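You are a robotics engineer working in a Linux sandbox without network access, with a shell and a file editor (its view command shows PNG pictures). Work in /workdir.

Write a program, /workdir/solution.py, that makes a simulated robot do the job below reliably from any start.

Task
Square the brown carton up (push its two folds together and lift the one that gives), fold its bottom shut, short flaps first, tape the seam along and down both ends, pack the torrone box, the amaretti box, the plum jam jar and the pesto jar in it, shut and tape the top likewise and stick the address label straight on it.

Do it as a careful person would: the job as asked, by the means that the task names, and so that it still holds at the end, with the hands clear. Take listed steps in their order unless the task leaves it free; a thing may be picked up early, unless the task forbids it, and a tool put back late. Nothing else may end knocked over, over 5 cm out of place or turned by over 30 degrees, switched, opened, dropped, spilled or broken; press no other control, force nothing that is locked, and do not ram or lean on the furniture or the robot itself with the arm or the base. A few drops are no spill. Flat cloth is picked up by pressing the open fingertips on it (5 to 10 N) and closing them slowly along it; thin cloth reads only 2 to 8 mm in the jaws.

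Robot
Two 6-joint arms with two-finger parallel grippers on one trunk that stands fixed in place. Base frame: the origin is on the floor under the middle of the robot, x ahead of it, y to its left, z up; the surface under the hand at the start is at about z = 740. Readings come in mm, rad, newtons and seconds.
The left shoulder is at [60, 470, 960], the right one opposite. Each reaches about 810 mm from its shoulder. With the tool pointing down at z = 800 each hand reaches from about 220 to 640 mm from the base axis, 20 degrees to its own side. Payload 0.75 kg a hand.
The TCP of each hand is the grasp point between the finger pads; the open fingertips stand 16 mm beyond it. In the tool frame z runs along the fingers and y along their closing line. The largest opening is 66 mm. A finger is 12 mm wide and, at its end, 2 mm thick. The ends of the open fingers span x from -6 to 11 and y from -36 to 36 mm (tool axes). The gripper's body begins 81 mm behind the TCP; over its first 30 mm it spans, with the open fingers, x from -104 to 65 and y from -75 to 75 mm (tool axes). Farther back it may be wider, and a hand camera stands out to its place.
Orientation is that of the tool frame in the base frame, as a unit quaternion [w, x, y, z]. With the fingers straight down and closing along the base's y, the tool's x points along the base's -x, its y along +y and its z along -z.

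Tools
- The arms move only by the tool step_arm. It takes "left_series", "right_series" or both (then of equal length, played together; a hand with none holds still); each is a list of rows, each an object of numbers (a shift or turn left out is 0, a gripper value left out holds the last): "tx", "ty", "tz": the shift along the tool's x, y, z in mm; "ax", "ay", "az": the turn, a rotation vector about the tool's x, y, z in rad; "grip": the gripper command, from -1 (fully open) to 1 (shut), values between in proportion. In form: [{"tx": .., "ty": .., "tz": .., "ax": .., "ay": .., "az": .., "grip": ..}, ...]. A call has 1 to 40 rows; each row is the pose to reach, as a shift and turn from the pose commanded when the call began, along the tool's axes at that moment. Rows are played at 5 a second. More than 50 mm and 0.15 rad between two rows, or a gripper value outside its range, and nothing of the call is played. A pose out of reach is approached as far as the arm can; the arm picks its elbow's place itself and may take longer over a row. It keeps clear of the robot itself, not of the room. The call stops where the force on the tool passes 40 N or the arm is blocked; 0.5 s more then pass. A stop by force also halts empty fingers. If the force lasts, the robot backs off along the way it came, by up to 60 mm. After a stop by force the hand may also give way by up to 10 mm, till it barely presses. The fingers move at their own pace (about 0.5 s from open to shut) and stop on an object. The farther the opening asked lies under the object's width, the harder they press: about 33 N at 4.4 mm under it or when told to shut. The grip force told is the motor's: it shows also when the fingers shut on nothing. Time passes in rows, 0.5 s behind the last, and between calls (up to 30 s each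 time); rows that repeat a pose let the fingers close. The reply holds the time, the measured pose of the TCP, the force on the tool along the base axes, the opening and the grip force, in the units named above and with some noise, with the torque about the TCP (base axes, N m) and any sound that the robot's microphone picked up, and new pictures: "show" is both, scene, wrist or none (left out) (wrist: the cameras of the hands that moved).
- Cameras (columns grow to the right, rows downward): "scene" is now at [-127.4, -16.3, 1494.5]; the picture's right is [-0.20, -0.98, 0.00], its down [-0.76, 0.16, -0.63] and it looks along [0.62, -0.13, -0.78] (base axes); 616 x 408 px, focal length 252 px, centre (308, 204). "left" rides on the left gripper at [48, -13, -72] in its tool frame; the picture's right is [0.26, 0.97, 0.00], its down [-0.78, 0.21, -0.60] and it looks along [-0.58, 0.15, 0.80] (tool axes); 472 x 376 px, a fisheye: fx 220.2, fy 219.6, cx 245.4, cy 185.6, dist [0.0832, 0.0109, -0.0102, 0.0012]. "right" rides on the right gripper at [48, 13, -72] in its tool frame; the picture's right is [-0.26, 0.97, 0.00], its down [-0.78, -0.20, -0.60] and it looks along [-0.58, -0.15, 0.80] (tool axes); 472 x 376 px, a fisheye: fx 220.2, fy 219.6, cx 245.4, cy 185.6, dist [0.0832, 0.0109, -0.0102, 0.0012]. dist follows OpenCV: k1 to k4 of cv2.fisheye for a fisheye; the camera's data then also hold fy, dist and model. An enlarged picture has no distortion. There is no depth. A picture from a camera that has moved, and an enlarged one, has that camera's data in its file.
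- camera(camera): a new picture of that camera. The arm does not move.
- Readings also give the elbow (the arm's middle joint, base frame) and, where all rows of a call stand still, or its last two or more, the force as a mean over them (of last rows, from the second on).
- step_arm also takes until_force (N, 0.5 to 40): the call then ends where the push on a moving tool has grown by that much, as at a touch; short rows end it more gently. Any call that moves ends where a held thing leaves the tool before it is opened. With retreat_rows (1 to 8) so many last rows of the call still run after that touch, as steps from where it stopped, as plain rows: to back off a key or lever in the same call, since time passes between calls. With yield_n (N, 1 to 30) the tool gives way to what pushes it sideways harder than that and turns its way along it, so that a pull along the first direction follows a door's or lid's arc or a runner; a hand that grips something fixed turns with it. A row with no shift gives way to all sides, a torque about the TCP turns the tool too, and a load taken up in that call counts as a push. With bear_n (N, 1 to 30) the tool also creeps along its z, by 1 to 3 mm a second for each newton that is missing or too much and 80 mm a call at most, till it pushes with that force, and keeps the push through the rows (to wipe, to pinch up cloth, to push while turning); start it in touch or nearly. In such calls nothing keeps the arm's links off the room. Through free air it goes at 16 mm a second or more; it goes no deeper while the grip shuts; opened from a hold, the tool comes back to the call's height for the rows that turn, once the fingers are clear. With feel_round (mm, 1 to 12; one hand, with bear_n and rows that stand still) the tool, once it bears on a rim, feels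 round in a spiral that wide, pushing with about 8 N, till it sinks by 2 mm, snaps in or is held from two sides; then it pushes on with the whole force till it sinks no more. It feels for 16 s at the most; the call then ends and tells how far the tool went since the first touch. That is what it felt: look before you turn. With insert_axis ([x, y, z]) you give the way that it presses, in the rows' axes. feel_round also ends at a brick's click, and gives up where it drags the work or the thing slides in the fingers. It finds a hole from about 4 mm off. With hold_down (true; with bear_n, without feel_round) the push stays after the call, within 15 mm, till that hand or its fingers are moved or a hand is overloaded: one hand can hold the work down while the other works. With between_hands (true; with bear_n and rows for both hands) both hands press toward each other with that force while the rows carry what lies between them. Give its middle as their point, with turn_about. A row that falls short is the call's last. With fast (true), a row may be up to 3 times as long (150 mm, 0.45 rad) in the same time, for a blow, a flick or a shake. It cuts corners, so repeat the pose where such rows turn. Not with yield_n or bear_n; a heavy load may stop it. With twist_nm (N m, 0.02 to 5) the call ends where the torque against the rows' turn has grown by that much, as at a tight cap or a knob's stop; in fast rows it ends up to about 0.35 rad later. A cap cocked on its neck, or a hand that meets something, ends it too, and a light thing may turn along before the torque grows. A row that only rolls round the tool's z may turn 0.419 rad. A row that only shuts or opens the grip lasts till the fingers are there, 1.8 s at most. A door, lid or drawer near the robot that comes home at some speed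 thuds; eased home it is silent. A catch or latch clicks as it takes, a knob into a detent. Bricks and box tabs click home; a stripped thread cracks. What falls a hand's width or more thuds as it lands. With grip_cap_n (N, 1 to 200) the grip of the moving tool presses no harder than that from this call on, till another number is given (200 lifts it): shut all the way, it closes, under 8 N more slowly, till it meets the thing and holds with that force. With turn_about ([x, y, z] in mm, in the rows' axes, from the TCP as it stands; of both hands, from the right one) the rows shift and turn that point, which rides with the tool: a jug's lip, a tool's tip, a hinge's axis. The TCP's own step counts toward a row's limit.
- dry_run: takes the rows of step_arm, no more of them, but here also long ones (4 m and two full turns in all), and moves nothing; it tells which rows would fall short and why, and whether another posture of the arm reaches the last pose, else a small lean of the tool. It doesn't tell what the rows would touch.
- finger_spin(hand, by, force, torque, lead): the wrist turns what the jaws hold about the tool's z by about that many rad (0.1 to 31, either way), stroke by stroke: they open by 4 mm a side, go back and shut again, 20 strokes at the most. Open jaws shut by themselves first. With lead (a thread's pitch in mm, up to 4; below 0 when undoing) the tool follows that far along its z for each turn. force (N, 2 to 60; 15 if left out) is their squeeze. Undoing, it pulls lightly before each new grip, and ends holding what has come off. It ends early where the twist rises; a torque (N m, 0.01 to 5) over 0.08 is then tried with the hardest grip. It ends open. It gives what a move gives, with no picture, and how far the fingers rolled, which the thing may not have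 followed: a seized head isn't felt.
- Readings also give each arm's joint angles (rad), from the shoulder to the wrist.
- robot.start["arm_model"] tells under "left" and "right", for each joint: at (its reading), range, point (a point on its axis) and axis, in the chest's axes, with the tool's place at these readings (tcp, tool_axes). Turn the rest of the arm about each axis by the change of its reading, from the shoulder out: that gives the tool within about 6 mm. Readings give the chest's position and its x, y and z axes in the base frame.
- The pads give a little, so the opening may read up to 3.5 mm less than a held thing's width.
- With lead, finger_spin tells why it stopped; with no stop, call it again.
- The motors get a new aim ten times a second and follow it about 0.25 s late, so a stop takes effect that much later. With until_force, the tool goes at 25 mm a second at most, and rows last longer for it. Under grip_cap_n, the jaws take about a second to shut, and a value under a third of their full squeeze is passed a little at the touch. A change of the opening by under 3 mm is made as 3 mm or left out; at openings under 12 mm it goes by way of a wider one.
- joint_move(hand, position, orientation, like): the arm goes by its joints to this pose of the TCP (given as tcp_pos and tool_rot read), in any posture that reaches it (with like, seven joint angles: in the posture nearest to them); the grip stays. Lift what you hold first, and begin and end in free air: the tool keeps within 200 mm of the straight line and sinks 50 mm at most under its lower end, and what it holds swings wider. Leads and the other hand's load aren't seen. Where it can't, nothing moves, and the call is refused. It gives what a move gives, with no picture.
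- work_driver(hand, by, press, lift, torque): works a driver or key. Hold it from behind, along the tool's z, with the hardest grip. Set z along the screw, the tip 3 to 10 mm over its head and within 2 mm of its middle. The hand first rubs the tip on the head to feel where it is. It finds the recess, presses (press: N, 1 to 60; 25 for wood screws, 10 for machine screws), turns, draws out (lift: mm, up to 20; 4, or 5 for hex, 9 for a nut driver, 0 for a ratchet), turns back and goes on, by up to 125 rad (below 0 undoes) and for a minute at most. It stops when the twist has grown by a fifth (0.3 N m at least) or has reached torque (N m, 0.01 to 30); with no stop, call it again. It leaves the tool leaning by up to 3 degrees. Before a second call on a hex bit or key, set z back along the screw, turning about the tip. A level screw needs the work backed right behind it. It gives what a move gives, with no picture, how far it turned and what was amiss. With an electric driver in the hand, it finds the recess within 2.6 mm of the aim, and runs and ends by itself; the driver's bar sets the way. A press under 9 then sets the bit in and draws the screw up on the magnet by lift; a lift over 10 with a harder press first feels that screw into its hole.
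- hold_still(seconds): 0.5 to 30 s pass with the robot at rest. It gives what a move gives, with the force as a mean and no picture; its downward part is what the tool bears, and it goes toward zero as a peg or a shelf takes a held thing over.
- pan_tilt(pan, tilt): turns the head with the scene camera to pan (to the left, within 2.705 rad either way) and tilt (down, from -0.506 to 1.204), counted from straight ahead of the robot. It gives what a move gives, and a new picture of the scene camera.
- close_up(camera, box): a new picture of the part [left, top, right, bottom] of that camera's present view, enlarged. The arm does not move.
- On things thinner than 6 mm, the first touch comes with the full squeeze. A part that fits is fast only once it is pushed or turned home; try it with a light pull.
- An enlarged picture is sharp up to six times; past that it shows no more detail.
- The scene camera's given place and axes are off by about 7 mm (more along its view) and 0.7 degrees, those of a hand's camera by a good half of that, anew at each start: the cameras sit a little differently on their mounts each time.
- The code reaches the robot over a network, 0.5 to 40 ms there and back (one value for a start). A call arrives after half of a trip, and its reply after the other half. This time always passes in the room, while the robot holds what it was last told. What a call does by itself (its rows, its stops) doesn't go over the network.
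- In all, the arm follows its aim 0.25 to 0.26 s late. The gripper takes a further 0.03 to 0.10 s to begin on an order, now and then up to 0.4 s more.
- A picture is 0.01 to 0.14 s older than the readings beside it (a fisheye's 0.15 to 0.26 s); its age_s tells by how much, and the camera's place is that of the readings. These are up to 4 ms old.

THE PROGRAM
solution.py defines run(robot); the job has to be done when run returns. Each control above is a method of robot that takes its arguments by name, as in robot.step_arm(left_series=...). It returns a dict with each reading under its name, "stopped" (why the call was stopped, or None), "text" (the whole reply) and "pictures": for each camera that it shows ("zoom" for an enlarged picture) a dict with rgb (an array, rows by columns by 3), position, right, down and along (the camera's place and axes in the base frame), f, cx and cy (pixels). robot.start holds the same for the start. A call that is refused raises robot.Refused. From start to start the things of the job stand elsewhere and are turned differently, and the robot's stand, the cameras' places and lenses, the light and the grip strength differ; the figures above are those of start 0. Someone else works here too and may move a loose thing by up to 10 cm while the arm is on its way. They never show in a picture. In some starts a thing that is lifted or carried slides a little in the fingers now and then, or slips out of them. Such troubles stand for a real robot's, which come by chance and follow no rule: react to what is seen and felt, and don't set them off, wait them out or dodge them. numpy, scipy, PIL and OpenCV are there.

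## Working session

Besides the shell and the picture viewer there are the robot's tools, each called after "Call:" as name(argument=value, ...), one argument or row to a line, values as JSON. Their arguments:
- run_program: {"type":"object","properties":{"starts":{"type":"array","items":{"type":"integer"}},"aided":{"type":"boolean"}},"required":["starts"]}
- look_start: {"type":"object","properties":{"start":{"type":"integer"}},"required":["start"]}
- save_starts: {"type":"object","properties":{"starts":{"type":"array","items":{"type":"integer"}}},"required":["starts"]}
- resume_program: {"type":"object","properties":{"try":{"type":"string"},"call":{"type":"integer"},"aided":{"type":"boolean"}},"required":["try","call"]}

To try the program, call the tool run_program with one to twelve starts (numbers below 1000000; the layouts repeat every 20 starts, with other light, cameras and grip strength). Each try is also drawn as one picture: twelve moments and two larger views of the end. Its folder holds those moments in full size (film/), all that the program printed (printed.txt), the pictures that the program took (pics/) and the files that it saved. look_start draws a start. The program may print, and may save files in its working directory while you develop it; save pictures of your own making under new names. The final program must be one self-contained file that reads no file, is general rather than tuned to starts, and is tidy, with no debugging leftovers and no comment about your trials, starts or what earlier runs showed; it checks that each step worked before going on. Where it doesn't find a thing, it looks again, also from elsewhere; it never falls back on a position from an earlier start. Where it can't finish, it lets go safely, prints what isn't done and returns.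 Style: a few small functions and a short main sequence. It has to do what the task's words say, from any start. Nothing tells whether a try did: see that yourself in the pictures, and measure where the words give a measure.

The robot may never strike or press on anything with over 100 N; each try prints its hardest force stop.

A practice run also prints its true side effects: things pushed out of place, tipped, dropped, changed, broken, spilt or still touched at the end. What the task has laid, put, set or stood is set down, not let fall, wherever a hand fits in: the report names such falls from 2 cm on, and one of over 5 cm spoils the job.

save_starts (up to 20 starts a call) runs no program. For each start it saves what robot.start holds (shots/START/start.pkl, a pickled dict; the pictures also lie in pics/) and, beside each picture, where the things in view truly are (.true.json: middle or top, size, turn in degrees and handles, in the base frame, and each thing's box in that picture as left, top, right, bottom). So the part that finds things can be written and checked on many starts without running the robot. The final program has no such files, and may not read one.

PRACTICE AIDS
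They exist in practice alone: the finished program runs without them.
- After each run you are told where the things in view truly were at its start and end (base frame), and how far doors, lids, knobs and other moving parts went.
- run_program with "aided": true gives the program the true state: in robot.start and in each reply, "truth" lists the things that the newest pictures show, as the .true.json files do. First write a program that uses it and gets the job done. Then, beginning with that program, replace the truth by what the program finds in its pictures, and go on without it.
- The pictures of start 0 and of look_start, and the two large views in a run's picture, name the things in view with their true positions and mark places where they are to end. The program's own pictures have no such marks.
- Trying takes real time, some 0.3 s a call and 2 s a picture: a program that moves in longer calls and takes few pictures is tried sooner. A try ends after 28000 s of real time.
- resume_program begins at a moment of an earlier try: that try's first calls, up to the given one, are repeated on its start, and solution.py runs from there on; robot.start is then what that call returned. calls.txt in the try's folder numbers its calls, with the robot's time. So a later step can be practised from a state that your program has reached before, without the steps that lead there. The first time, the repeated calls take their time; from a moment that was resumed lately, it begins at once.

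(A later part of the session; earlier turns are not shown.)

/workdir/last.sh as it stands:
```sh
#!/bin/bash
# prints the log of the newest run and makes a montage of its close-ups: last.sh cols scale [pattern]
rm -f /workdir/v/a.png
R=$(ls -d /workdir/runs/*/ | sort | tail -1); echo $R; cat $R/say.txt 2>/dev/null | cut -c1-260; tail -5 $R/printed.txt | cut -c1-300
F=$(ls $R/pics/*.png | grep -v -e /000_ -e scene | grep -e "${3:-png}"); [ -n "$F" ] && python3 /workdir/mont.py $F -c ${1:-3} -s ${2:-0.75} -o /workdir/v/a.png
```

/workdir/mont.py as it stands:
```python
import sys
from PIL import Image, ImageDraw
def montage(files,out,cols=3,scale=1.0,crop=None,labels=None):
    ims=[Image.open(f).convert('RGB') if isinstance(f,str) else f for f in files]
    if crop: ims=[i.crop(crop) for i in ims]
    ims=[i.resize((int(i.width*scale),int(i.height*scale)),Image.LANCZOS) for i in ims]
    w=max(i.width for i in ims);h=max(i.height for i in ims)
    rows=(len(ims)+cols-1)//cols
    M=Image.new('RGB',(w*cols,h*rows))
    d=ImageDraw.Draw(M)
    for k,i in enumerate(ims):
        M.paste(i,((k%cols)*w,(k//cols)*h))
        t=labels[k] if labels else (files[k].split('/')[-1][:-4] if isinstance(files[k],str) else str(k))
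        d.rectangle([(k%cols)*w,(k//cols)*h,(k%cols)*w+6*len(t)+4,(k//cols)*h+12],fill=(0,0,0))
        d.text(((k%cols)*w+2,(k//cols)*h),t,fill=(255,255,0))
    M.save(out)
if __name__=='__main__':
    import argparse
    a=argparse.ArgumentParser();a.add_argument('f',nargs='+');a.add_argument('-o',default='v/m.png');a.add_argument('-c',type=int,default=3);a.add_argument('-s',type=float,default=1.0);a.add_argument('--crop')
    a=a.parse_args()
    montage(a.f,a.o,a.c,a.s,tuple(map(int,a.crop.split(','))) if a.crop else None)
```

Call:
resume_program(
  try="027_start14",
  call=47,
  aided=true,
)

```text
start 14: the program ran to its end; ended at 80 s after 18 calls; force stops 0; side effects: gift carton right is still touched; gift carton back is still touched; gift carton left is still touched; picture: runs/029_start14/film.png
truly, at the start (base frame, mm): brown carton middle [395.0, -20.0, 742.0], turned -90.0 degrees; torrone box middle [360.0, 195.0, 755.0], turned -89.0 degrees; brown carton inside top [345.0, -20.0, 823.0], turned -90.0 degrees; amaretti box middle [443.0, 190.0, 758.0], turned -89.0 degrees; plum jam jar middle [271.0, 140.0, 770.0], turned -75.0 degrees; pesto jar middle [370.0, 320.0, 770.0], turned 120.0 degrees; address label middle [555.0, 190.0, 815.0], turned -90.0 degrees; brown carton left bottom flap middle [303.0, 15.0, 748.0], turned to 0.0 degrees (shut 90.0, open 0.0); brown carton front bottom flap middle [299.0, -20.0, 742.0], turned to 0.0 degrees (shut 90.0, open 0.0); brown carton back bottom flap middle [299.0, -180.0, 751.0], turned to 0.0 degrees (shut 90.0, open 0.0); brown carton left wall middle [395.0, 15.0, 748.0], turned to 2.0 degrees (shut 90.0, open 0.0); brown carton back wall middle [395.0, -180.0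, 751.0], turned to 178.0 degrees (shut 90.0, open 0.0); brown carton left top flap middle [487.0, 15.0, 748.0], turned to 0.0 degrees (shut 90.0, open 0.0); brown carton front top flap middle [491.0, -20.0, 742.0], turned to 0.0 degrees (shut 90.0, open 0.0); label feeder middle [581.0, 190.0, 777.0], turned -90.0 degrees; brown carton back top flap middle [491.0, -180.0, 751.0], turned to 0.0 degrees (shut 90.0, open 0.0)
truly, at the end (base frame, mm): brown carton middle [397.0, -16.0, 746.0], turned -90.0 degrees; torrone box middle [280.0, 309.0, 755.0], turned -89.0 degrees; brown carton inside top [347.0, -14.0, 828.0], turned -90.0 degrees; amaretti box middle [477.0, 341.0, 758.0], turned -88.0 degrees; plum jam jar middle [258.0, 401.0, 770.0], turned -77.0 degrees; pesto jar middle [371.0, 419.0, 770.0], turned 120.0 degrees; address label middle [563.0, 197.0, 815.0], turned -101.0 degrees; brown carton right wall middle [398.0, -211.0, 756.0], turned to 2.0 degrees (shut 90.0, open 0.0); brown carton back wall middle [398.0, -176.0, 762.0], turned to 178.0 degrees (shut 90.0, open 0.0); brown carton left wall middle [397.0, 19.0, 751.0], turned to 2.0 degrees (shut 90.0, open 0.0); brown carton right top flap middle [490.0, -211.0, 756.0], turned to -0.0 degrees (shut 90.0, open 0.0); brown carton right bottom flap middle [305.0, -212.0, 756.0], turned to -0.0 degrees (shut 90.0, open 0.0); brown carton left top flap middle [489.0, 19.0, 751.0], turned to 0.0 degrees (shut 90.0, open 0.0); brown carton back top flap middle [494.0, -175.0, 762.0], turned to 0.0 degrees (shut 90.0, open 0.0); brown carton left bottom flap middle [304.0, 18.0, 751.0], turned to 0.0 degrees (shut 90.0, open 0.0); brown carton back bottom flap middle [301.0, -176.0, 762.0],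 turned to 0.0 degrees (shut 90.0, open 0.0)
truly, parts that move: brown carton left bottom flap turns from 90 (shut) to 0 (open) degrees: 0 at the start, 0 to 0 on the way, 0 at the end; brown carton front bottom flap turns from 90 (shut) to 0 (open) degrees: 0 at the start, 0 to 0 on the way, 0 at the end; brown carton back bottom flap turns from 90 (shut) to 0 (open) degrees: 0 at the start, 0 to 0 on the way, 0 at the end; brown carton left wall turns from 90 (shut) to 0 (open) degrees: 2 at the start, 2 to 2 on the way, 2 at the end; brown carton back wall turns from 90 (shut) to 0 (open) degrees: 178 at the start, 178 to 178 on the way, 178 at the end; brown carton left top flap turns from 90 (shut) to 0 (open) degrees: 0 at the start, 0 to 0 on the way, 0 at the end; brown carton front top flap turns from 90 (shut) to 0 (open) degrees: 0 at the start, 0 to 0 on the way, 0 at the end; brown carton back top flap turns from 90 (shut) to 0 (open) degrees: 0 at the start, 0 to 0 on the way, 0 at the end
```

```bash
cd /workdir && ./last.sh 5 0.5 zoom; tail -12 $(ls -d runs/*/ | sort | tail -1)/calls.txt | tr '\n' ' '
```

```text
/workdir/runs/029_start14/
down t73 C [395 -20 742] -90.0 0 kBf=0 ktf=0 kw=178 ftf=0 lBf=0 ltf=0 lw=2 rBf=-0 rw=2 FL [-2.  3.  4.] FR [-5. -2.  2.]
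     tips [397.4  99.8 744.8] [ 395.4 -302.7  744.9]
-290 t74 C [395 -18 742] -90.0 0 kBf=0 ktf=0 kw=178 ftf=0 lBf=0 ltf=0 lw=2 rBf=-0 rw=2 FL [-4.  3.  4.] FR [-6. -4.  3.]
     tips [397.5  99.6 744.8] [ 396.3 -291.9  744. ]
-285 t76 C [396 -18 742] -90.0 0 kBf=0 ktf=0 kw=178 ftf=0 lBf=0 ltf=0 lw=2 rBf=-0 rw=2 FL [-3.  4.  4.] FR [-3. -5.  0.]
     tips [397.6  99.7 744.8] [ 399.5 -291.6  744.2]
-280 t77 C [397 -16 743] -90.0 0 kBf=0 ktf=0 kw=178 ftf=0 lBf=0 ltf=0 lw=2 rBf=-0 rw=2 FL [-3.  4.  7.] FR [-5. -8.  1.]
     tips [398.6 100.7 744.9] [ 400.3 -288.7  744.7]
-274 t78 C [397 -17 745] -90.0 2 kBf=0 ktf=0 kw=178 ftf=0 lBf=0 ltf=0 lw=2 rBf=-0 rw=2 FL [-3.  4.  6.] FR [-5. -4.  2.]
     tips [398.6 100.8 744.9] [ 398.7 -281.3  743.6]
-266 t80 C [397 -16 746] -90.0 2 kBf=0 ktf=0 kw=178 ftf=0 lBf=0 ltf=0 lw=2 rBf=-0 rw=2 FL [-3.  3.  4.] FR [-6. -9.  4.]
     tips [398.7 100.8 744.9] [ 399.4 -276.7  743.6]
54 73.1 s step_arm 55 73.1 s close_up 56 74.5 s step_arm 57 74.5 s close_up 58 75.6 s step_arm 59 75.7 s close_up 60 77.0 s step_arm 61 77.0 s close_up 62 78.4 s step_arm 63 78.4 s close_up 64 79.7 s step_arm 65 79.7 s close_up 
```

```bash
cd /workdir; ls; ls dev; cat solution.py
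```

```text
dev
last.sh
mont.py
pics
runs
shots
solution.py
start0
state
v
__pycache__
base.py
cal.pkl
calib.py
fake.py
fitarm.py
lay.py
motion.py
plot.py
t1.py
t2.py
t3.py
t4.py
t5.py
t6.py
t7.py
vision.py
import sys; sys.path.insert(0,'/workdir/dev')
from motion import *
def run(robot):
    b=Bot(Log(robot))
    look=lambda t:(b.zoom((395,-20,820),420),b.state(t),say('     tips',b.L.p+b.L.R@A(8,0,16),b.R.p+b.R.R@A(3,-W/2,16)))
    RL=Rx(-20)@frame([0,0,-1],[-1,0,0]); RR=Rx(35)@frame([0,0,-1],[0,1,0]); W=40
    b.jump('left',(395,130,880),RL); b.jump('right',(395,-310,880),RR); b.head(-0.15,0.9)
    b.hand('left',56); b.hand('right',W)
    b.go([tipped((395,101,765),RL,8)],[tipped((395,-303,765),RR,3,-W/2)])
    b.move([tipped((395,101,743.5),RL,8)],[tipped((395,-303,745),RR,3,-W/2)],speed=20,press=('left',)); look('down')
    for k in (-290,-285,-280,-274,-266):
        b.move(right=[tipped((395,k,745),RR,3,-W/2)],speed=20,press=('left','right')); look(k)
```

```bash
cd /workdir; cat dev/base.py; cat dev/motion.py
```

```text
import numpy as np, cv2, time
from scipy.spatial.transform import Rotation as Rot
np.set_printoptions(precision=1,suppress=True,linewidth=200)
A=lambda *x: np.array(x[0] if len(x)==1 else x,float)
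def unit(v): v=np.asarray(v,float); return v/np.linalg.norm(v)
def q2R(q): return Rot.from_quat([q[1],q[2],q[3],q[0]]).as_matrix()
def R2q(R): x,y,z,w=Rot.from_matrix(R).as_quat(); return [float(w),float(x),float(y),float(z)]
def rv(v): return Rot.from_rotvec(v).as_matrix()
def lg(R): return Rot.from_matrix(R).as_rotvec()
def Rz(d): return rv([0,0,np.radians(d)])
def Rx(d): return rv([np.radians(d),0,0])
def Ry(d): return rv([0,np.radians(d),0])
def frame(z,y):
    z=unit(z); y=np.asarray(y,float); y=unit(y-z*(y@z)); return np.c_[np.cross(y,z),y,z]
DOWN=frame([0,0,-1],[0,1,0])
class Kin:
    def __init__(s,m,chest=(0,0,960)):
        k=[0,1,3,4,5,6]
        s.at=A(m['at'])[k]; s.rng=A(m['range'])[k]; s.pt=A(m['point'])[k]+A(chest); s.ax=np.array([unit(m['axis'][i]) for i in k])
        s.tcp=A(m['tcp'])+A(chest); s.R0=Rot.from_matrix(A(m['tool_axes']).T).as_matrix()
    def fk(s,q,full=False):
        R=np.eye(3);t=np.zeros(3);P=[];X=[]
        for i in range(6):
            p=R@s.pt[i]+t;a=R@s.ax[i];P.append(p);X.append(a)
            Q=cv2.Rodrigues(a*(q[i]-s.at[i]))[0];R=Q@R;t=Q@(t-p)+p
        p=R@s.tcp+t
        if full: return p,R@s.R0,np.array(P),np.array(X)
        return p,R@s.R0
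    def ik(s,p,R,q,n=60):
        q=np.array(q,float)
        for _ in range(n):
            a,B,P,X=s.fk(q,True)
            e=np.r_[p-a,200*cv2.Rodrigues(R@B.T)[0].ravel()]
            if np.linalg.norm(e)<0.05: break
            J=np.r_[np.cross(X,a-P).T,200*X.T]
            d=np.linalg.solve(J.T@J+25*np.eye(6),J.T@e)
            d*=min(1,0.4/np.abs(d).max())
            q=np.clip(q+d,s.rng[:,0],s.rng[:,1])
        return q,np.linalg.norm(e)
def proj(p,X):
    d=np.asarray(X,float)-p['position']; x,y,z=d@p['right'],d@p['down'],d@p['along']
    if p.get('model')=='fisheye':
        r=np.hypot(x,y)+1e-9; t=np.arctan2(r,z); k=p['dist']; td=t*(1+k[0]*t**2+k[1]*t**4+k[2]*t**6+k[3]*t**8)
        return np.stack([p['cx']+p['f']*td*x/r,p['cy']+p['fy']*td*y/r],-1)
    return np.stack([p['cx']+p['f']*x/z,p['cy']+p.get('fy',p['f'])*y/z],-1)
import pickle
class Log:
    """wraps the robot; keeps every call and reply (without pixels) in log.pkl"""
    def __init__(s,robot):
        s.r=robot; s.start=robot.start; s.Refused=robot.Refused; s.f=open('log.pkl','wb'); s.put('start',{},robot.start)
    def put(s,name,kw,r):
        d={k:v for k,v in r.items() if k!='pictures'}
        d['pictures']={c:{a:b for a,b in p.items() if a!='rgb'} for c,p in r.get('pictures',{}).items()}
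        pickle.dump((name,kw,d),s.f); s.f.flush()
    def note(s,**kw): pickle.dump(('note',kw,None),s.f); s.f.flush()
    def __getattr__(s,name):
        def call(**kw):
            r=getattr(s.r,name)(**kw); s.put(name,kw,r); return r
        return call
def readlog(run):
    out=[];f=open(run+'/log.pkl','rb')
    while True:
        try: out.append(pickle.load(f))
        except EOFError: return out
import json,glob
def loadpic(f):
    p=json.load(open(f[:-4]+'.json'))
    for k in ('position','right','down','along','dist'):
        if k in p: p[k]=A(p[k])
    p['rgb']=cv2.imread(f)[:,:,::-1].copy(); return p
def ortho(p,x0,x1,y0,y1,z,s=1.0):
    xs=np.arange(x1,x0,-s);ys=np.arange(y1,y0,-s)
    X=np.stack([*np.meshgrid(xs,ys,indexing='ij'),np.full((len(xs),len(ys)),z)],-1)
    uv=proj(p,X).astype(np.float32)
    return cv2.remap(p['rgb'],uv[...,0]-0.5,uv[...,1]-0.5,cv2.INTER_LINEAR)
def draw(p,segs,col=(255,0,0),im=None,k=1):
    if im is None: im=cv2.resize(p['rgb'],None,fx=k,fy=k,interpolation=cv2.INTER_CUBIC)
    for a,b in segs:
        P=proj(p,A(a)+np.linspace(0,1,12)[:,None]*(A(b)-A(a)))
        cv2.polylines(im,[np.clip((P*k-0.5)*16,-1e6,1e6).astype(np.int32)],False,col,1,cv2.LINE_AA,4)
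    return im
from calib import *
import os
SIX=[0,1,3,4,5,6]
SAG=A(0,-1.88,-2.0,-13,-10,0)*1e-3; FRIC=A(4.3,4.2,2.0,3,3,7.3)*1e-3; LOADFRIC=A(0,.85,1.3,0,0,0)*1e-3
KEYS=('tx','ty','tz','ax','ay','az')
def grip_of(w): return float(np.clip(1-w/33,-1,1))
class Arm:
    def __init__(s,side,start,model,x):
        s.load=(0,np.zeros(3)); s.side=side; s.kin=Kin(model[side]); s.x=x
        s.off=np.radians(x[:6]); s.t=x[6:9]; s.Rb=rv(np.radians([x[9],x[10],0]))
        s.read(start); s.dirn=np.zeros(6); s.qc=s.q+s.bias(s.q,s.dirn); s.grip=-1.0 if s.width>60 else (1.0 if abs(start[side+'_finger_force'])>1.5 else grip_of(s.width))
    def read(s,r):
        s.q=A(r[s.side+'_joint angles'])[SIX]; s.force=A(r[s.side+'_wrist_force']); s.width=r[s.side+'_gripper_width']
        p,R=s.fk(s.q); s.p=p+A(r[s.side+'_tcp_pos'])-s.kin.fk(s.q)[0]; s.R=R
    def fk(s,q):
        p,R=s.kin.fk(q+s.off); o=s.kin.pt[0]; return s.Rb@(p-o)+o+s.t,s.Rb@R
    def ik(s,p,R,q):
        o=s.kin.pt[0]; q,e=s.kin.ik(s.Rb.T@(p-o-s.t)+o,s.Rb.T@R,q+s.off); return q-s.off,e
    def solutions(s,p,R):
        out=[]
        w=p-R[:,2]*200-s.kin.pt[1]; a=np.arctan2(w[1],w[0])*s.kin.ax[0][2]
        for q3 in (0,1.5,-1.5,2.9,-2.9):
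            for q4 in (1,-1):
                for q5 in (-2,0,2):
                    q,e=s.ik(p,R,A(a,0.3,1.5,q3,q4,q5))
                    if e<0.5 and not any(np.abs(q-o).max()<0.05 for o in out): out.append(q)
        return out
    def bias(s,q,d):
        p,R,P,X=s.kin.fk(q,True); G=np.zeros(6)
        for c,o,m in ((P[2],2,1.2),(P[4],4,1.0),(p-R[:,2]*110-R[:,0]*15,6,0.8),(p+R@s.load[1],6,s.load[0])):
            G[:o]-=m*9.81e-3*np.cross(X[:o],c-P[:o])[:,2]
        return SAG*G+d*(FRIC+LOADFRIC*np.abs(G))
    def plan(s,poses,comp=1.0):
        q=s.q.copy(); d=s.dirn.copy(); out=[]
        for p,R in poses:
            q1,e=s.ik(p,R,q)
            if e>3: raise RuntimeError(f'unreachable {s.side} {p} {e:.1f} {q1.round(2).tolist()}')
            d=np.clip(d+(q1-q)/0.002,-1,1); q=q1; out.append((q+s.bias(q,d*comp),d))
        return out
    def rows(s,plan,grips):
        p0,R0=s.kin.fk(s.qc); out=[]
        for (qc,d),g in zip(plan,grips):
            p,R=s.kin.fk(qc); row=dict(zip(KEYS,map(float,np.r_[R0.T@(p-p0),lg(R0.T@R)])))
            if g is not None: row['grip']=float(g)
            out.append(row)
        return out
    def sync(s):
        lo,hi=s.bias(s.q,-np.ones(6)),s.bias(s.q,np.ones(6))
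        e=np.clip(s.qc-s.q,lo,hi); s.dirn=(2*e-lo-hi)/(hi-lo); s.qc=s.q+e
def between(a,b,t): return a[0]+(b[0]-a[0])*t, rv(lg(b[1]@a[1].T)*t)@a[1]
class Bot:
    def __init__(s,robot):
        n=os.getcwd().split('start')[-1].split('_')[0]; f=f'/workdir/state/x{n}.pkl'; s.x=x=pickle.load(open(f,'rb')) if os.path.exists(f) else np.zeros(43)
        m=robot.start.get('arm_model')
        if m: pickle.dump(m,open(f'/workdir/state/m{n}.pkl','wb'))
        else: m=pickle.load(open(f'/workdir/state/m{n}.pkl','rb'))
        s.view={}; s.fix={}; s.truth(robot.start); s.shots=[]
        s.robot=robot; s.arm={h:Arm(h,robot.start,m,x[k:k+17]) for h,k in (('left',3),('right',20))}; s.L,s.R=s.arm['left'],s.arm['right']; s.last=robot.start
    def read(s,r):
        s.last=r
        for a in s.arm.values(): a.read(r)
        for k in r:
            if 'reach' in k or 'sound' in k: say('  !',k,r[k])
        if r.get('stopped'): say('  stopped:',r['stopped'])
        return r
    def jump(s,h,p,R,like=None):
        a=s.arm[h]; p=A(p)
        S=a.solutions(p,R); ref=a.q if like is None else A(like)
        q=min(S,key=lambda q:np.abs((q-ref)*[1,1,1,1,1,.5]).sum()+3*np.maximum(0,np.abs(q[[3,5]])-2.6).sum())
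        d=np.sign(q-a.q); qc=q+a.bias(q,d); pc,Rc=a.kin.fk(qc)
        s.read(s.robot.joint_move(hand=h,position=list(pc),orientation=R2q(Rc),like=list(np.insert(qc,2,0))))
        a.qc=qc; a.sync()
    def move(s,left=None,right=None,speed=150,turn=0.55,press=(),grip={},dwell=0,**opt):
        W={h:[(s.arm[h].p,s.arm[h].R)]+[(A(p),R) for p,R in w] for h,w in (('left',left),('right',right)) if w}
        n=max(map(len,W.values())); P={h:[] for h in W}
        for w in W.values(): w+=[w[-1]]*(n-len(w))
        for i in range(n-1):
            k=int(np.ceil(max(max(np.linalg.norm(w[i+1][0]-w[i][0])/(speed/5),np.linalg.norm(lg(w[i+1][1]@w[i][1].T))/(turn/5),0.01) for w in W.values())))
            for h,w in W.items(): P[h]+=[between(w[i],w[i+1],(j+1)/k) for j in range(k)]
        for h in P: P[h]+=[P[h][-1]]*dwell
        plans={h:s.arm[h].plan(P[h]) for h in P}; N=len(next(iter(P.values())))
        for i in range(0,N,40):
            kw={h+'_series':s.arm[h].rows(pl[i:i+40],[grip.get(h)]*40) for h,pl in plans.items()}
            r=s.read(s.robot.step_arm(**kw,**opt))
            for h,pl in plans.items():
                a=s.arm[h]; a.qc,a.dirn=pl[i:i+40][-1]
                if r['stopped']: a.qc=a.q+a.bias(a.q,np.zeros(6))
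                if h not in press: a.sync()
            if r['stopped']: break
        return r
    def aim(s,h,eye,at):
        a=s.arm[h]; v=unit(A(at)-A(eye))
        for r in (0,30,-30,60,-60,90,-90,120,-120,150,-150,180):
            p,R=eye_pose(h,eye,at,rv(v*np.radians(r))@A(1e-3,0,1))
            if (p+R[:,2]*16)[2]>770 and a.solutions(p,R): return s.jump(h,p,R)
        raise RuntimeError('no aim')
    def settle(s,left=None,right=None,tol=1.0,**kw):
        for _ in range(3):
            T={h:[t] for h,t in (('left',left),('right',right)) if t and np.linalg.norm(s.arm[h].p-t[0])>tol}
            if not T: return
            s.move(**T,**kw)
    def go(s,left=None,right=None,tol=1.5,**kw):
        r=s.move(left,right,**kw)
        if not r['stopped']: s.settle(left and left[-1],right and right[-1],tol)
        return r
    def hand(s,h,w,**kw):
        s.read(s.robot.step_arm(**{h+'_series':[{'grip':grip_of(w)}]*kw.pop('rows',1)},**kw))
    def zoom(s,c,size,cam='scene'):
        p=s.view[cam]; u,v=proj(p,c); h=size/2*p['f']/np.linalg.norm(A(c)-p['position']); H,W=p['rgb'].shape[:2]; w=h*W/H
        r=s.robot.close_up(camera=cam,box=[int(max(0,u-w)),int(max(0,v-h)),int(min(W,u+w)),int(min(H,v+h))]); s.truth(r); return s.keep(shifted(r['pictures']['zoom'],*s.fix[cam]))
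    def head(s,pan,tilt):
        r=s.read(s.robot.pan_tilt(pan=pan,tilt=tilt)); p=r['pictures']['scene']; s.fix['scene']=head_fix(s.x[37:],p); s.view['scene']=shifted(p,*s.fix['scene']); s.truth(r)
    def cam(s,h):
        r=s.robot.camera(camera=h); a=s.arm[h]; s.fix[h]=hand_fix(a.kin,a.x,a.q); s.view[h]=shifted(r['pictures'][h],*s.fix[h]); s.truth(r); return s.keep(s.view[h])
    def keep(s,p):
        p['hands']={h:(a.p,a.R,a.width) for h,a in s.arm.items()}; p['T']={n:s.T[n] for n in s.fresh}; s.shots.append(p); pickle.dump(p,open('p%03d.pkl'%len(s.shots),'wb')); return p
    def truth(s,r):
        if not hasattr(s,'T'): s.T={}
        s.fresh=[]
        for t in r.get('truth',[]): n=t['name'].replace('brown carton','C'); s.T[n]=t; s.fresh.append(n)
    def state(s,tag=''):
        T=s.T; c=T.get('C',{})
        ab=lambda n:''.join(w[0] if w not in('back','bottom') else {'back':'k','bottom':'B'}[w] for w in n.split()[1:])
        say(tag,'t%.0f'%s.last['time'],'C' if 'C' in s.fresh else 'C?',A(c.get('centre',[])).astype(int),c.get('yaw'),c.get('tilt'),' '.join(f"{ab(n)}={T[n]['now']:.0f}" for n in sorted(s.fresh) if 'now' in T[n]),'FL',s.L.force.round(),'FR',s.R.force.round())
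def eye_pose(h,eye,at,up):
    """TCP pose that puts the hand camera at eye, looking at at, picture's up toward up"""
    sg=1 if h=='left' else -1; C=np.c_[unit([.26*sg,.97,0]),unit([-.78,.21*sg,-.6]),unit([-.58,.15*sg,.8])]; C=Rot.from_matrix(C).as_matrix()
    R=frame(A(at)-A(eye),-A(up))@C.T; return A(eye)-R@A(48,-13*sg,-72),R
def say(*a):
    with open('say.txt','a') as f: print(*a,file=f)
def tipped(p,R,x=0,y=0): return A(p)-R@A(x,y,16),R
def upright(d,lean):
    """gun axes for travel along d with the handle leaning ahead by lean degrees"""
    d=unit(d); z=A(0,0,1); c,s=np.cos(np.radians(lean)),np.sin(np.radians(lean)); X=-(c*z+s*d); Y=-(c*d-s*z); return np.c_[X,Y,np.cross(X,Y)]
def gun_tool(o,Q,psi,at=(-182,33.5,-2)):
    R=Q@Ry(-psi)@frame([0,0,-1],[0,-1,0]); return A(o)+Q@A(at)-R@A(3,0,12),R

def gun_truth(g,ytool):
    """gun origin and axes from the truth's two points and the closing axis"""
    c,h=A(g['centre']),A(g['handles'][0]); Q=frame(c-h,-A(ytool))@frame(A(93.4,17,0),[0,1,0]).T; return c+Q@A(142,-51,0),Q
def hand_points(width):
    """points on the outside of the gripper, tool frame"""
    P=[]; w=width/2
    for z in np.linspace(16.5,-70,9):
        f=min(1,(16.5-z)/71.5)
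        for x in (-2-25*f,8+20*f*f):
            for y in (w+.096*(16.5-z),w+2+25*f): P+=[(x,y,z),(x,-y,z)]
    def box(x,y,z,n=(2,2,2)): P.extend((a,b,c) for a in np.linspace(*x,n[0]) for b in np.linspace(*y,n[1]) for c in np.linspace(*z,n[2]))
    box((-18,18),(-76,76),(-100,-72),(2,9,2)); box((40,60),(-23,23),(-90,-70)); box((-112,-60),(-22,22),(-143,-95),(3,3,3)); box((-30,30),(-28,28),(-220,-100),(2,2,6))
    return A(P)
def gap(P,boxes):
    C,M,H=boxes; d=np.abs(np.einsum('nbi,bij->nbj',P[:,None]-C,M))-H
    return (np.linalg.norm(np.maximum(d,0),axis=2)+np.minimum(d.max(2),0)).min(0)
def thing_boxes(T,names):
    return A([T[n]['centre'] for n in names]),np.array([Rz(T[n]['yaw']) for n in names]),A([T[n]['size'] for n in names])/2
```

```bash
cd /workdir; cat dev/vision.py; cat dev/calib.py; cat dev/fake.py; cat last.sh; cat dev/lay.py; ls runs
```

```text
from base import *
from scipy.optimize import least_squares
from scipy.ndimage import map_coordinates
TABLE=740.0
LEN,WID,THICK,FLAP=230.0,160.0,3.5,81.5
HALF={'long':55.6,'short':52.0}
CUBE=np.array([[i,j,k] for i in(-1,1) for j in(-1,1) for k in(-1,1)],float)
def carton_boxes(R,t,theta=90,bottom=(0,0,0,0),top=(0,0,0,0)):
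    """walls front,right,back,left, then per wall bottom and top flap. Frame: origin mid inner face of front wall; x right, y to top opening, z inward"""
    th=np.radians(theta); d=A(np.cos(th),0,np.sin(th))*WID; a,b=A(-LEN/2,0,0),A(LEN/2,0,0); v=A(0,1,0)
    ring=[a,b,b+d,a+d]; out=[]
    for i in range(4):
        p,q=ring[i],ring[(i+1)%4]; u=unit(q-p); n=np.cross(u,v); h=HALF['short' if i%2 else 'long']; w=np.linalg.norm(q-p)/2
        c=(p+q)/2-n*THICK/2; out.append((c,np.c_[u,v,n],A(w+1.5,h,THICK/2)))
        for s,ang in ((-1,bottom[i]),(1,top[i])):
            f=s*v*np.cos(np.radians(ang))+n*np.sin(np.radians(ang))
            out.append((c+s*h*v+f*FLAP/2,np.c_[u,f,np.cross(u,f)],A(w-1.5,FLAP/2,THICK/2)))
    C,M,H=map(np.array,zip(*out))
    return C@R.T+t,R@M,H
def hits(eye,X,boxes,grow=0.0):
    """fraction of the way from eye to each X at which the ray first meets a box (inf: none)"""
    C,M,H=boxes; o=np.einsum('bi,bij->bj',eye-C,M); d=np.einsum('ni,bij->nbj',X-eye,M); d=np.where(np.abs(d)<1e-9,1e-9,d)
    t1,t2=(-H-grow-o)/d,(H+grow-o)/d; near,far=np.minimum(t1,t2).max(2),np.maximum(t1,t2).min(2)
    return np.where((near<far)&(far>0),near,np.inf).min(1)
def contour(eye,boxes,step=8.0,inner=False):
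    """sample points of the outline seen from eye: box number, place in that box (-1..1), outward direction"""
    C,M,H=boxes; B=[];U=[];N=[]
    for b in range(len(C)):
        e=(eye-C[b])@M[b]
        for k in range(3):
            if H[b,k]<4: continue
            i,j=(k+1)%3,(k+2)%3; n=int(2*H[b,k]/step)+1
            for si in(-1,1):
                for sj in(-1,1):
                    if (si*e[i]>H[b,i])==(sj*e[j]>H[b,j]): continue
                    u=np.zeros((n,3)); u[:,i]=si; u[:,j]=sj; u[:,k]=(np.arange(n)+.5)/n*2-1
                    w=unit(np.cross(M[b][:,k],C[b]+M[b]@(u[0]*H[b])-eye)); w*=np.sign(w@(si*M[b][:,i]+sj*M[b][:,j]))
                    B.append(np.full(n,b));U.append(u);N.append(np.tile(w,(n,1)))
    B,U,N=map(np.concatenate,(B,U,N)); X=on_boxes(boxes,B,U)
    t=hits(eye,X+0.3*N,boxes); keep=(t>1) if inner else np.isinf(t)&np.isinf(hits(eye,X+6*N,boxes))
    return B[keep],U[keep],N[keep]
def on_boxes(boxes,B,U):
    C,M,H=boxes; return C[B]+np.einsum('nij,nj->ni',M[B],U*H[B])
def soft(pic):
    if 'soft' not in pic: pic['soft']=cv2.GaussianBlur(pic['rgb'].astype(np.float32),(0,0),0.7)
    return pic['soft']
def warmth(c): return np.log((c[...,0]+8)/(c[...,2]+8))
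def snap(pic,X,N,reach,inside,outside,gap=3):
    """for model points X with outward directions N: the strongest colour step across each within reach pixels"""
    u=proj(pic,X); n=proj(pic,X+N)-u
    t=proj(pic,X+np.cross(N,(X-pic['position'])/np.linalg.norm(X-pic['position'],axis=1)[:,None]))-u
    m=np.c_[t[:,1],-t[:,0]]; n=m*(np.sign(np.sum(m*n,1))/np.linalg.norm(m,axis=1))[:,None]
    s=np.arange(-reach-gap,reach+gap+.01,.25); P=(u[:,None]+s[None,:,None]*n[:,None]-.5).astype(np.float32)
    c=cv2.remap(soft(pic),P[...,0],P[...,1],cv2.INTER_LINEAR,borderValue=(np.nan,)*3); g=4*gap
    a,b=c[:,:-2*g],c[:,2*g:]; way=a-b; way/=np.linalg.norm(way,axis=2,keepdims=True)+1e-6
    step=np.sum((c[:,g-3:-g-3]-c[:,g+3:-g+3 or None])*way,2)
    ahead=((X-pic['position'])@pic['along']>20)[:,None]
    step=np.where(inside(a)&outside(b)&ahead&np.isfinite(step),step,0); k=step.argmax(1)
    return u+s[g:-g][k][:,None]*n,n,step.max(1)>6
is_card=lambda c:(warmth(c)>0.25)&(c[...,0]<1.55*c[...,1])&(c[...,0]>30)
is_table=lambda c:warmth(c)<-0.18
def shifted(pic,R,t):
    q=dict(pic); q['position']=R@pic['position']+t
    for k in ('right','down','along'): q[k]=R@pic[k]
    return q
def boxsegs(boxes):
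    S=[]
    for c,m,h in zip(*boxes):
        P=c+(CUBE*h)@m.T; S+=[(P[i],P[j]) for i in range(8) for j in range(i) if bin(i^j).count('1')==1]
    return S
from vision import *
SIX=[0,1,3,4,5,6]
# per arm: 6 joint offsets, 3 shift and 2 tilt of the mount, 6 of the hand camera
ARM_SD=A(1.2,.6,.6,4,2.5,1.5,5,5,4,.5,.5,3,3,6,.3,.3,.3); HEAD_SD=A(4,4,14,.5,.5,.5)
def true_tool(kin,x,q):
    p,R=kin.fk(q+np.radians(x[:6])); Rb=rv(np.radians([x[9],x[10],0])); o=kin.pt[0]
    return Rb@(p-o)+o+x[6:9],Rb@R
def hand_fix(kin,x,q):
    p0,R0=kin.fk(q); p,R=true_tool(kin,x,q); c=A(48,0,-72); Q=rv(np.radians(x[14:17]))
    D=R@Q@R0.T; return D,p+R@(c+x[11:14]-Q@c)-D@p0
def head_fix(x,pic):
    M=np.c_[pic['right'],pic['down'],pic['along']]; D=rv(M@np.radians(x[3:])); c=pic['position']
    return D,c+M@x[:3]-D@c
def flat_boxes(c): return carton_boxes(Rz(c[2]),A(c[0],c[1],TABLE+THICK),2.0)
def calibrate(kins,shots,flat,fixed=False,geo=None):
    """shots: (camera, q or full scene picture, picture)"""
    sl={'left':slice(3,20),'right':slice(20,37),'scene':slice(37,43)}
    sd=np.r_[[.01]*3 if fixed else [30,30,5],ARM_SD,ARM_SD,HEAD_SD]; x0=np.r_[flat,np.zeros(40)]; x=x0.copy()
    def seen(s,x):
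        cam,q,pic=s; return shifted(pic,*(head_fix(x[sl[cam]],q) if cam=='scene' else hand_fix(kins[cam],x[sl[cam]],q)))
    for s in shots: soft(s[2])
    for reach in (5,3,1.5,.8,.5):
        boxes=flat_boxes(x); obs=[]
        for s in shots:
            p=seen(s,x); B,U,N=contour(p['position'],boxes,10); X=on_boxes(boxes,B,U)
            uv,n,ok=snap(p,X,N,max(2,round(np.radians(reach)*p['f'])),is_card,is_table); obs.append((B[ok],U[ok],uv[ok],n[ok]))
        def miss(k,x,boxes):
            B,U,uv,n=obs[k]; return np.sum((proj(seen(shots[k],x),on_boxes(boxes,B,U))-uv)*n,1)*min(1,450/shots[k][2]['f'])
        for it in range(3):
            Hs=np.diag(1/sd**2); g=(x-x0)/sd**2; res=[]; bx=[flat_boxes(x+0.01*np.eye(43)[i]) for i in range(3)]; boxes=flat_boxes(x)
            for k,s in enumerate(shots):
                r=miss(k,x,boxes); idx=np.r_[0:3,sl[s[0]]]; res.append(r)
                J=np.array([(miss(k,x+0.01*np.eye(43)[i],bx[i] if i<3 else boxes)-r)/0.01 for i in idx]).T
                w=1/(1+(r/max(.5,reach*.7))**2); Hs[np.ix_(idx,idx)]+=J.T@(J*w[:,None]); g[idx]+=J.T@(w*r)
            x=x-np.linalg.solve(Hs,g)
    return x,res,np.sqrt(np.diag(np.linalg.inv(Hs))),[seen(s,x) for s in shots]
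def look_poses(kin,side,centre,n,seed=0):
    rng=np.random.default_rng(seed); sg=1 if side=='left' else -1; out=[]
    for _ in range(6000):
        p=A(rng.uniform(270,500),centre[1]+sg*rng.uniform(-100,300),rng.uniform(900,1050))
        z=unit(A(0,-sg*.35,-1)+rng.normal(0,.5,3)*[1,1,0]); R=frame(z,Rz(rng.uniform(-180,180))@A(0,1,0))
        eye=p+R@A(48,-13*sg,-72)
        if unit(centre-eye)@(R@unit([-.31,.08*sg,1.01]))<0.94 or z[2]>-.45 or np.linalg.norm(centre-eye)>480 or p[2]+(R@A(-104,0,-95))[2]<900: continue
        w=p-200*z-kin.pt[1]; q,e=kin.ik(p,R,A(np.arctan2(w[1],w[0])*kin.ax[0][2],.3,1.5,0,1,0),25)
        if e<1 and np.all(q>kin.rng[:,0]+.3) and np.all(q<kin.rng[:,1]-.3) and q[4]>.3 and abs(q[3])<1.8: out.append(q)
        if len(out)>=4*n: break
    pick=[out.pop(0)]
    while len(pick)<n and out: pick.append(out.pop(int(np.argmax([min(np.linalg.norm((q-o)*[3,2,2,1.5,1.5,.7]) for o in pick) for q in out]))))
    return sorted(pick,key=lambda q:q[5]*np.sign(pick[0][5]))
"""python3 dev/fake.py RUN CALL | START : plays solution.py on a purely kinematic robot"""
import sys,os,runpy; sys.path.insert(0,'/workdir/dev')
from motion import *
class Fake:
    class Refused(Exception): pass
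    def __init__(s,start,n,T):
        s.start=start; m=start.get('arm_model') or pickle.load(open(f'/workdir/state/m{n}.pkl','rb')); s.T=T; s.t=0
        s.arm={h:Arm(h,start,m,np.zeros(17)) for h in m if h in('left','right')}; s.n=0; s.pics=pickle.load(open(f'/workdir/shots/{int(n)%20}/start.pkl','rb'))['pictures']
    def reply(s,pics=()):
        r={'time':s.t,'stopped':None,'text':'','truth':s.T,'pictures':{k:dict(s.pics[v]) for k,v in pics}}; s.n+=1
        for h,a in s.arm.items():
            p,R=a.kin.fk(a.q); r.update({h+'_joint angles':list(np.insert(a.q,2,0)),h+'_tcp_pos':list(p),h+'_wrist_force':[0,0,0],h+'_wrist_torque':[0,0,0],h+'_gripper_width':a.width,h+'_finger_force':0})
        return r
    def to(s,h,p,R,q):
        a=s.arm[h]; a.qc,e=a.kin.ik(p,R,q); d=np.clip((a.qc-q)/.004,-1,1); a.q=a.qc-a.bias(a.qc,d*.5)
    def step_arm(s,**k):
        for h,a in s.arm.items():
            rows=k.get(h+'_series')
            if not rows: continue
            assert len(rows)<=40; p0,R0=a.kin.fk(a.qc); last=np.zeros(6); f=3 if k.get('fast') else 1
            for r in rows:
                v=A([r.get(x,0) for x in KEYS]); assert np.linalg.norm((v-last)[:3])<=50*f and np.linalg.norm(lg(rv(v[3:])@rv(last[3:]).T))<=.15*f,('row too long',v-last); last=v
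                s.to(h,p0+R0@v[:3],R0@rv(v[3:]),a.qc)
                if 'grip' in r: a.width=33*(1-r['grip'])
            n=len(rows)
        s.t+=n/5+.5; return s.reply()
    def joint_move(s,hand,position,orientation,like): s.to(hand,A(position),q2R(orientation),A(like)[SIX]); s.t+=2.5; return s.reply()
    def hold_still(s,seconds): s.t+=seconds; return s.reply()
    def pan_tilt(s,**k): return s.reply([('scene','scene')])
    def camera(s,camera): return s.reply([(camera,camera)])
    def close_up(s,camera,box): return s.reply([('zoom','scene')])
if len(sys.argv)>2:
    run='/workdir/runs/'+sys.argv[1]; n=run.split('start')[-1].split('_')[0]; L=[l for l in readlog(run) if l[2]]; tot=len(open(run+'/calls.txt').read().strip().split('\n')); k=int(sys.argv[2])-tot+len(L)-1; start=L[k][2]
    T={t['name']:t for l in L[:k+3] for t in l[2].get('truth',[])}
else: n=sys.argv[1]; start=pickle.load(open(f'/workdir/shots/{int(n)%20}/start.pkl','rb')); T={}
for f in glob.glob(f'/workdir/shots/{int(n)%20}/pics/*.true.json'):
    j=json.load(open(f))
    for t in (j if isinstance(j,list) else j.get('things',[])): T.setdefault(t['name'],t)
d=f'/tmp/fake_start{n}'; os.system(f'rm -rf {d}; mkdir -p {d}'); os.chdir(d); os.environ['FAKE']='1'
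F=Fake(start,n,list(T.values())); runpy.run_path('/workdir/solution.py')['run'](F); print('fake ok',F.n,'calls %.0f s'%F.t)
#!/bin/bash
# prints the log of the newest run and makes a montage of its close-ups: last.sh cols scale [pattern]
rm -f /workdir/v/a.png
R=$(ls -d /workdir/runs/*/ | sort | tail -1); echo $R; cat $R/say.txt 2>/dev/null | cut -c1-260; tail -5 $R/printed.txt | cut -c1-300
F=$(ls $R/pics/*.png | grep -v -e /000_ -e scene | grep -e "${3:-png}"); [ -n "$F" ] && python3 /workdir/mont.py $F -c ${1:-3} -s ${2:-0.75} -o /workdir/v/a.png
import sys; sys.path[:0]=['/workdir/dev','/workdir']
from base import *
def layout(n):
    T={}
    for f in glob.glob(f'/workdir/shots/{n}/pics/*.true.json'):
        for t in json.load(open(f))['things']: T.setdefault(t['name'],t)
    return T
if __name__=='__main__':
    S=.24; W,H=290,160; im=np.full((H*4,W*5,3),255,np.uint8)
    for n in range(20):
        T=layout(n); o=A((n%5)*W,(n//5)*H); P=lambda X:(o+np.c_[(450-X[:,1])*S,(800-X[:,0])*S]).astype(np.int32)
        def rect(c,yaw,a,b,col): cv2.polylines(im,[P(A(c)[:2]+A([[-a,-b],[a,-b],[a,b],[-a,b]])/2@Rz(yaw)[:2,:2].T)],True,col,1,cv2.LINE_AA)
        rect((490,-150),0,570,1190,(200,200,200)); cv2.polylines(im,[P(A([[205,0],[775,0]]))],0,(220,220,220)); cv2.polylines(im,[P(A([[400,440],[400,-740]]))],0,(220,220,220))
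        cv2.putText(im,str(n),tuple((o+[4,20]).astype(int)),0,.45,(0,0,0))
        for k,t in T.items():
            if k=='brown carton': rect(A(t['centre'])+Rz(t['yaw'])@A(80,0,0),t['yaw'],390,274,(30,90,160))
            elif 'size' in t and 'centre' in t: rect(t['centre'],t['yaw'],*t['size'][:2],{'red':(0,0,255),'lab':(0,0,0),'add':(150,150,150),'tor':(255,0,0),'ama':(0,140,255),'plu':(160,0,160),'pes':(0,160,0)}.get(k[:3],(0,200,200)))
    cv2.imwrite('v/a.png',im)
002_start0
003_start0
004_start4
005_start24
005_start4
006_start14
007_start0
007_start11
007_start14
008_start14
009_start14
010_start14
011_start14
012_start14
013_start14
014_start14
015_start14
016_start14
017_start14
018_start14
019_start14
020_start14
021_start14
022_start14
023_start14
024_start14
025_start14
026_start14
027_start14
028_start14
029_start14
```

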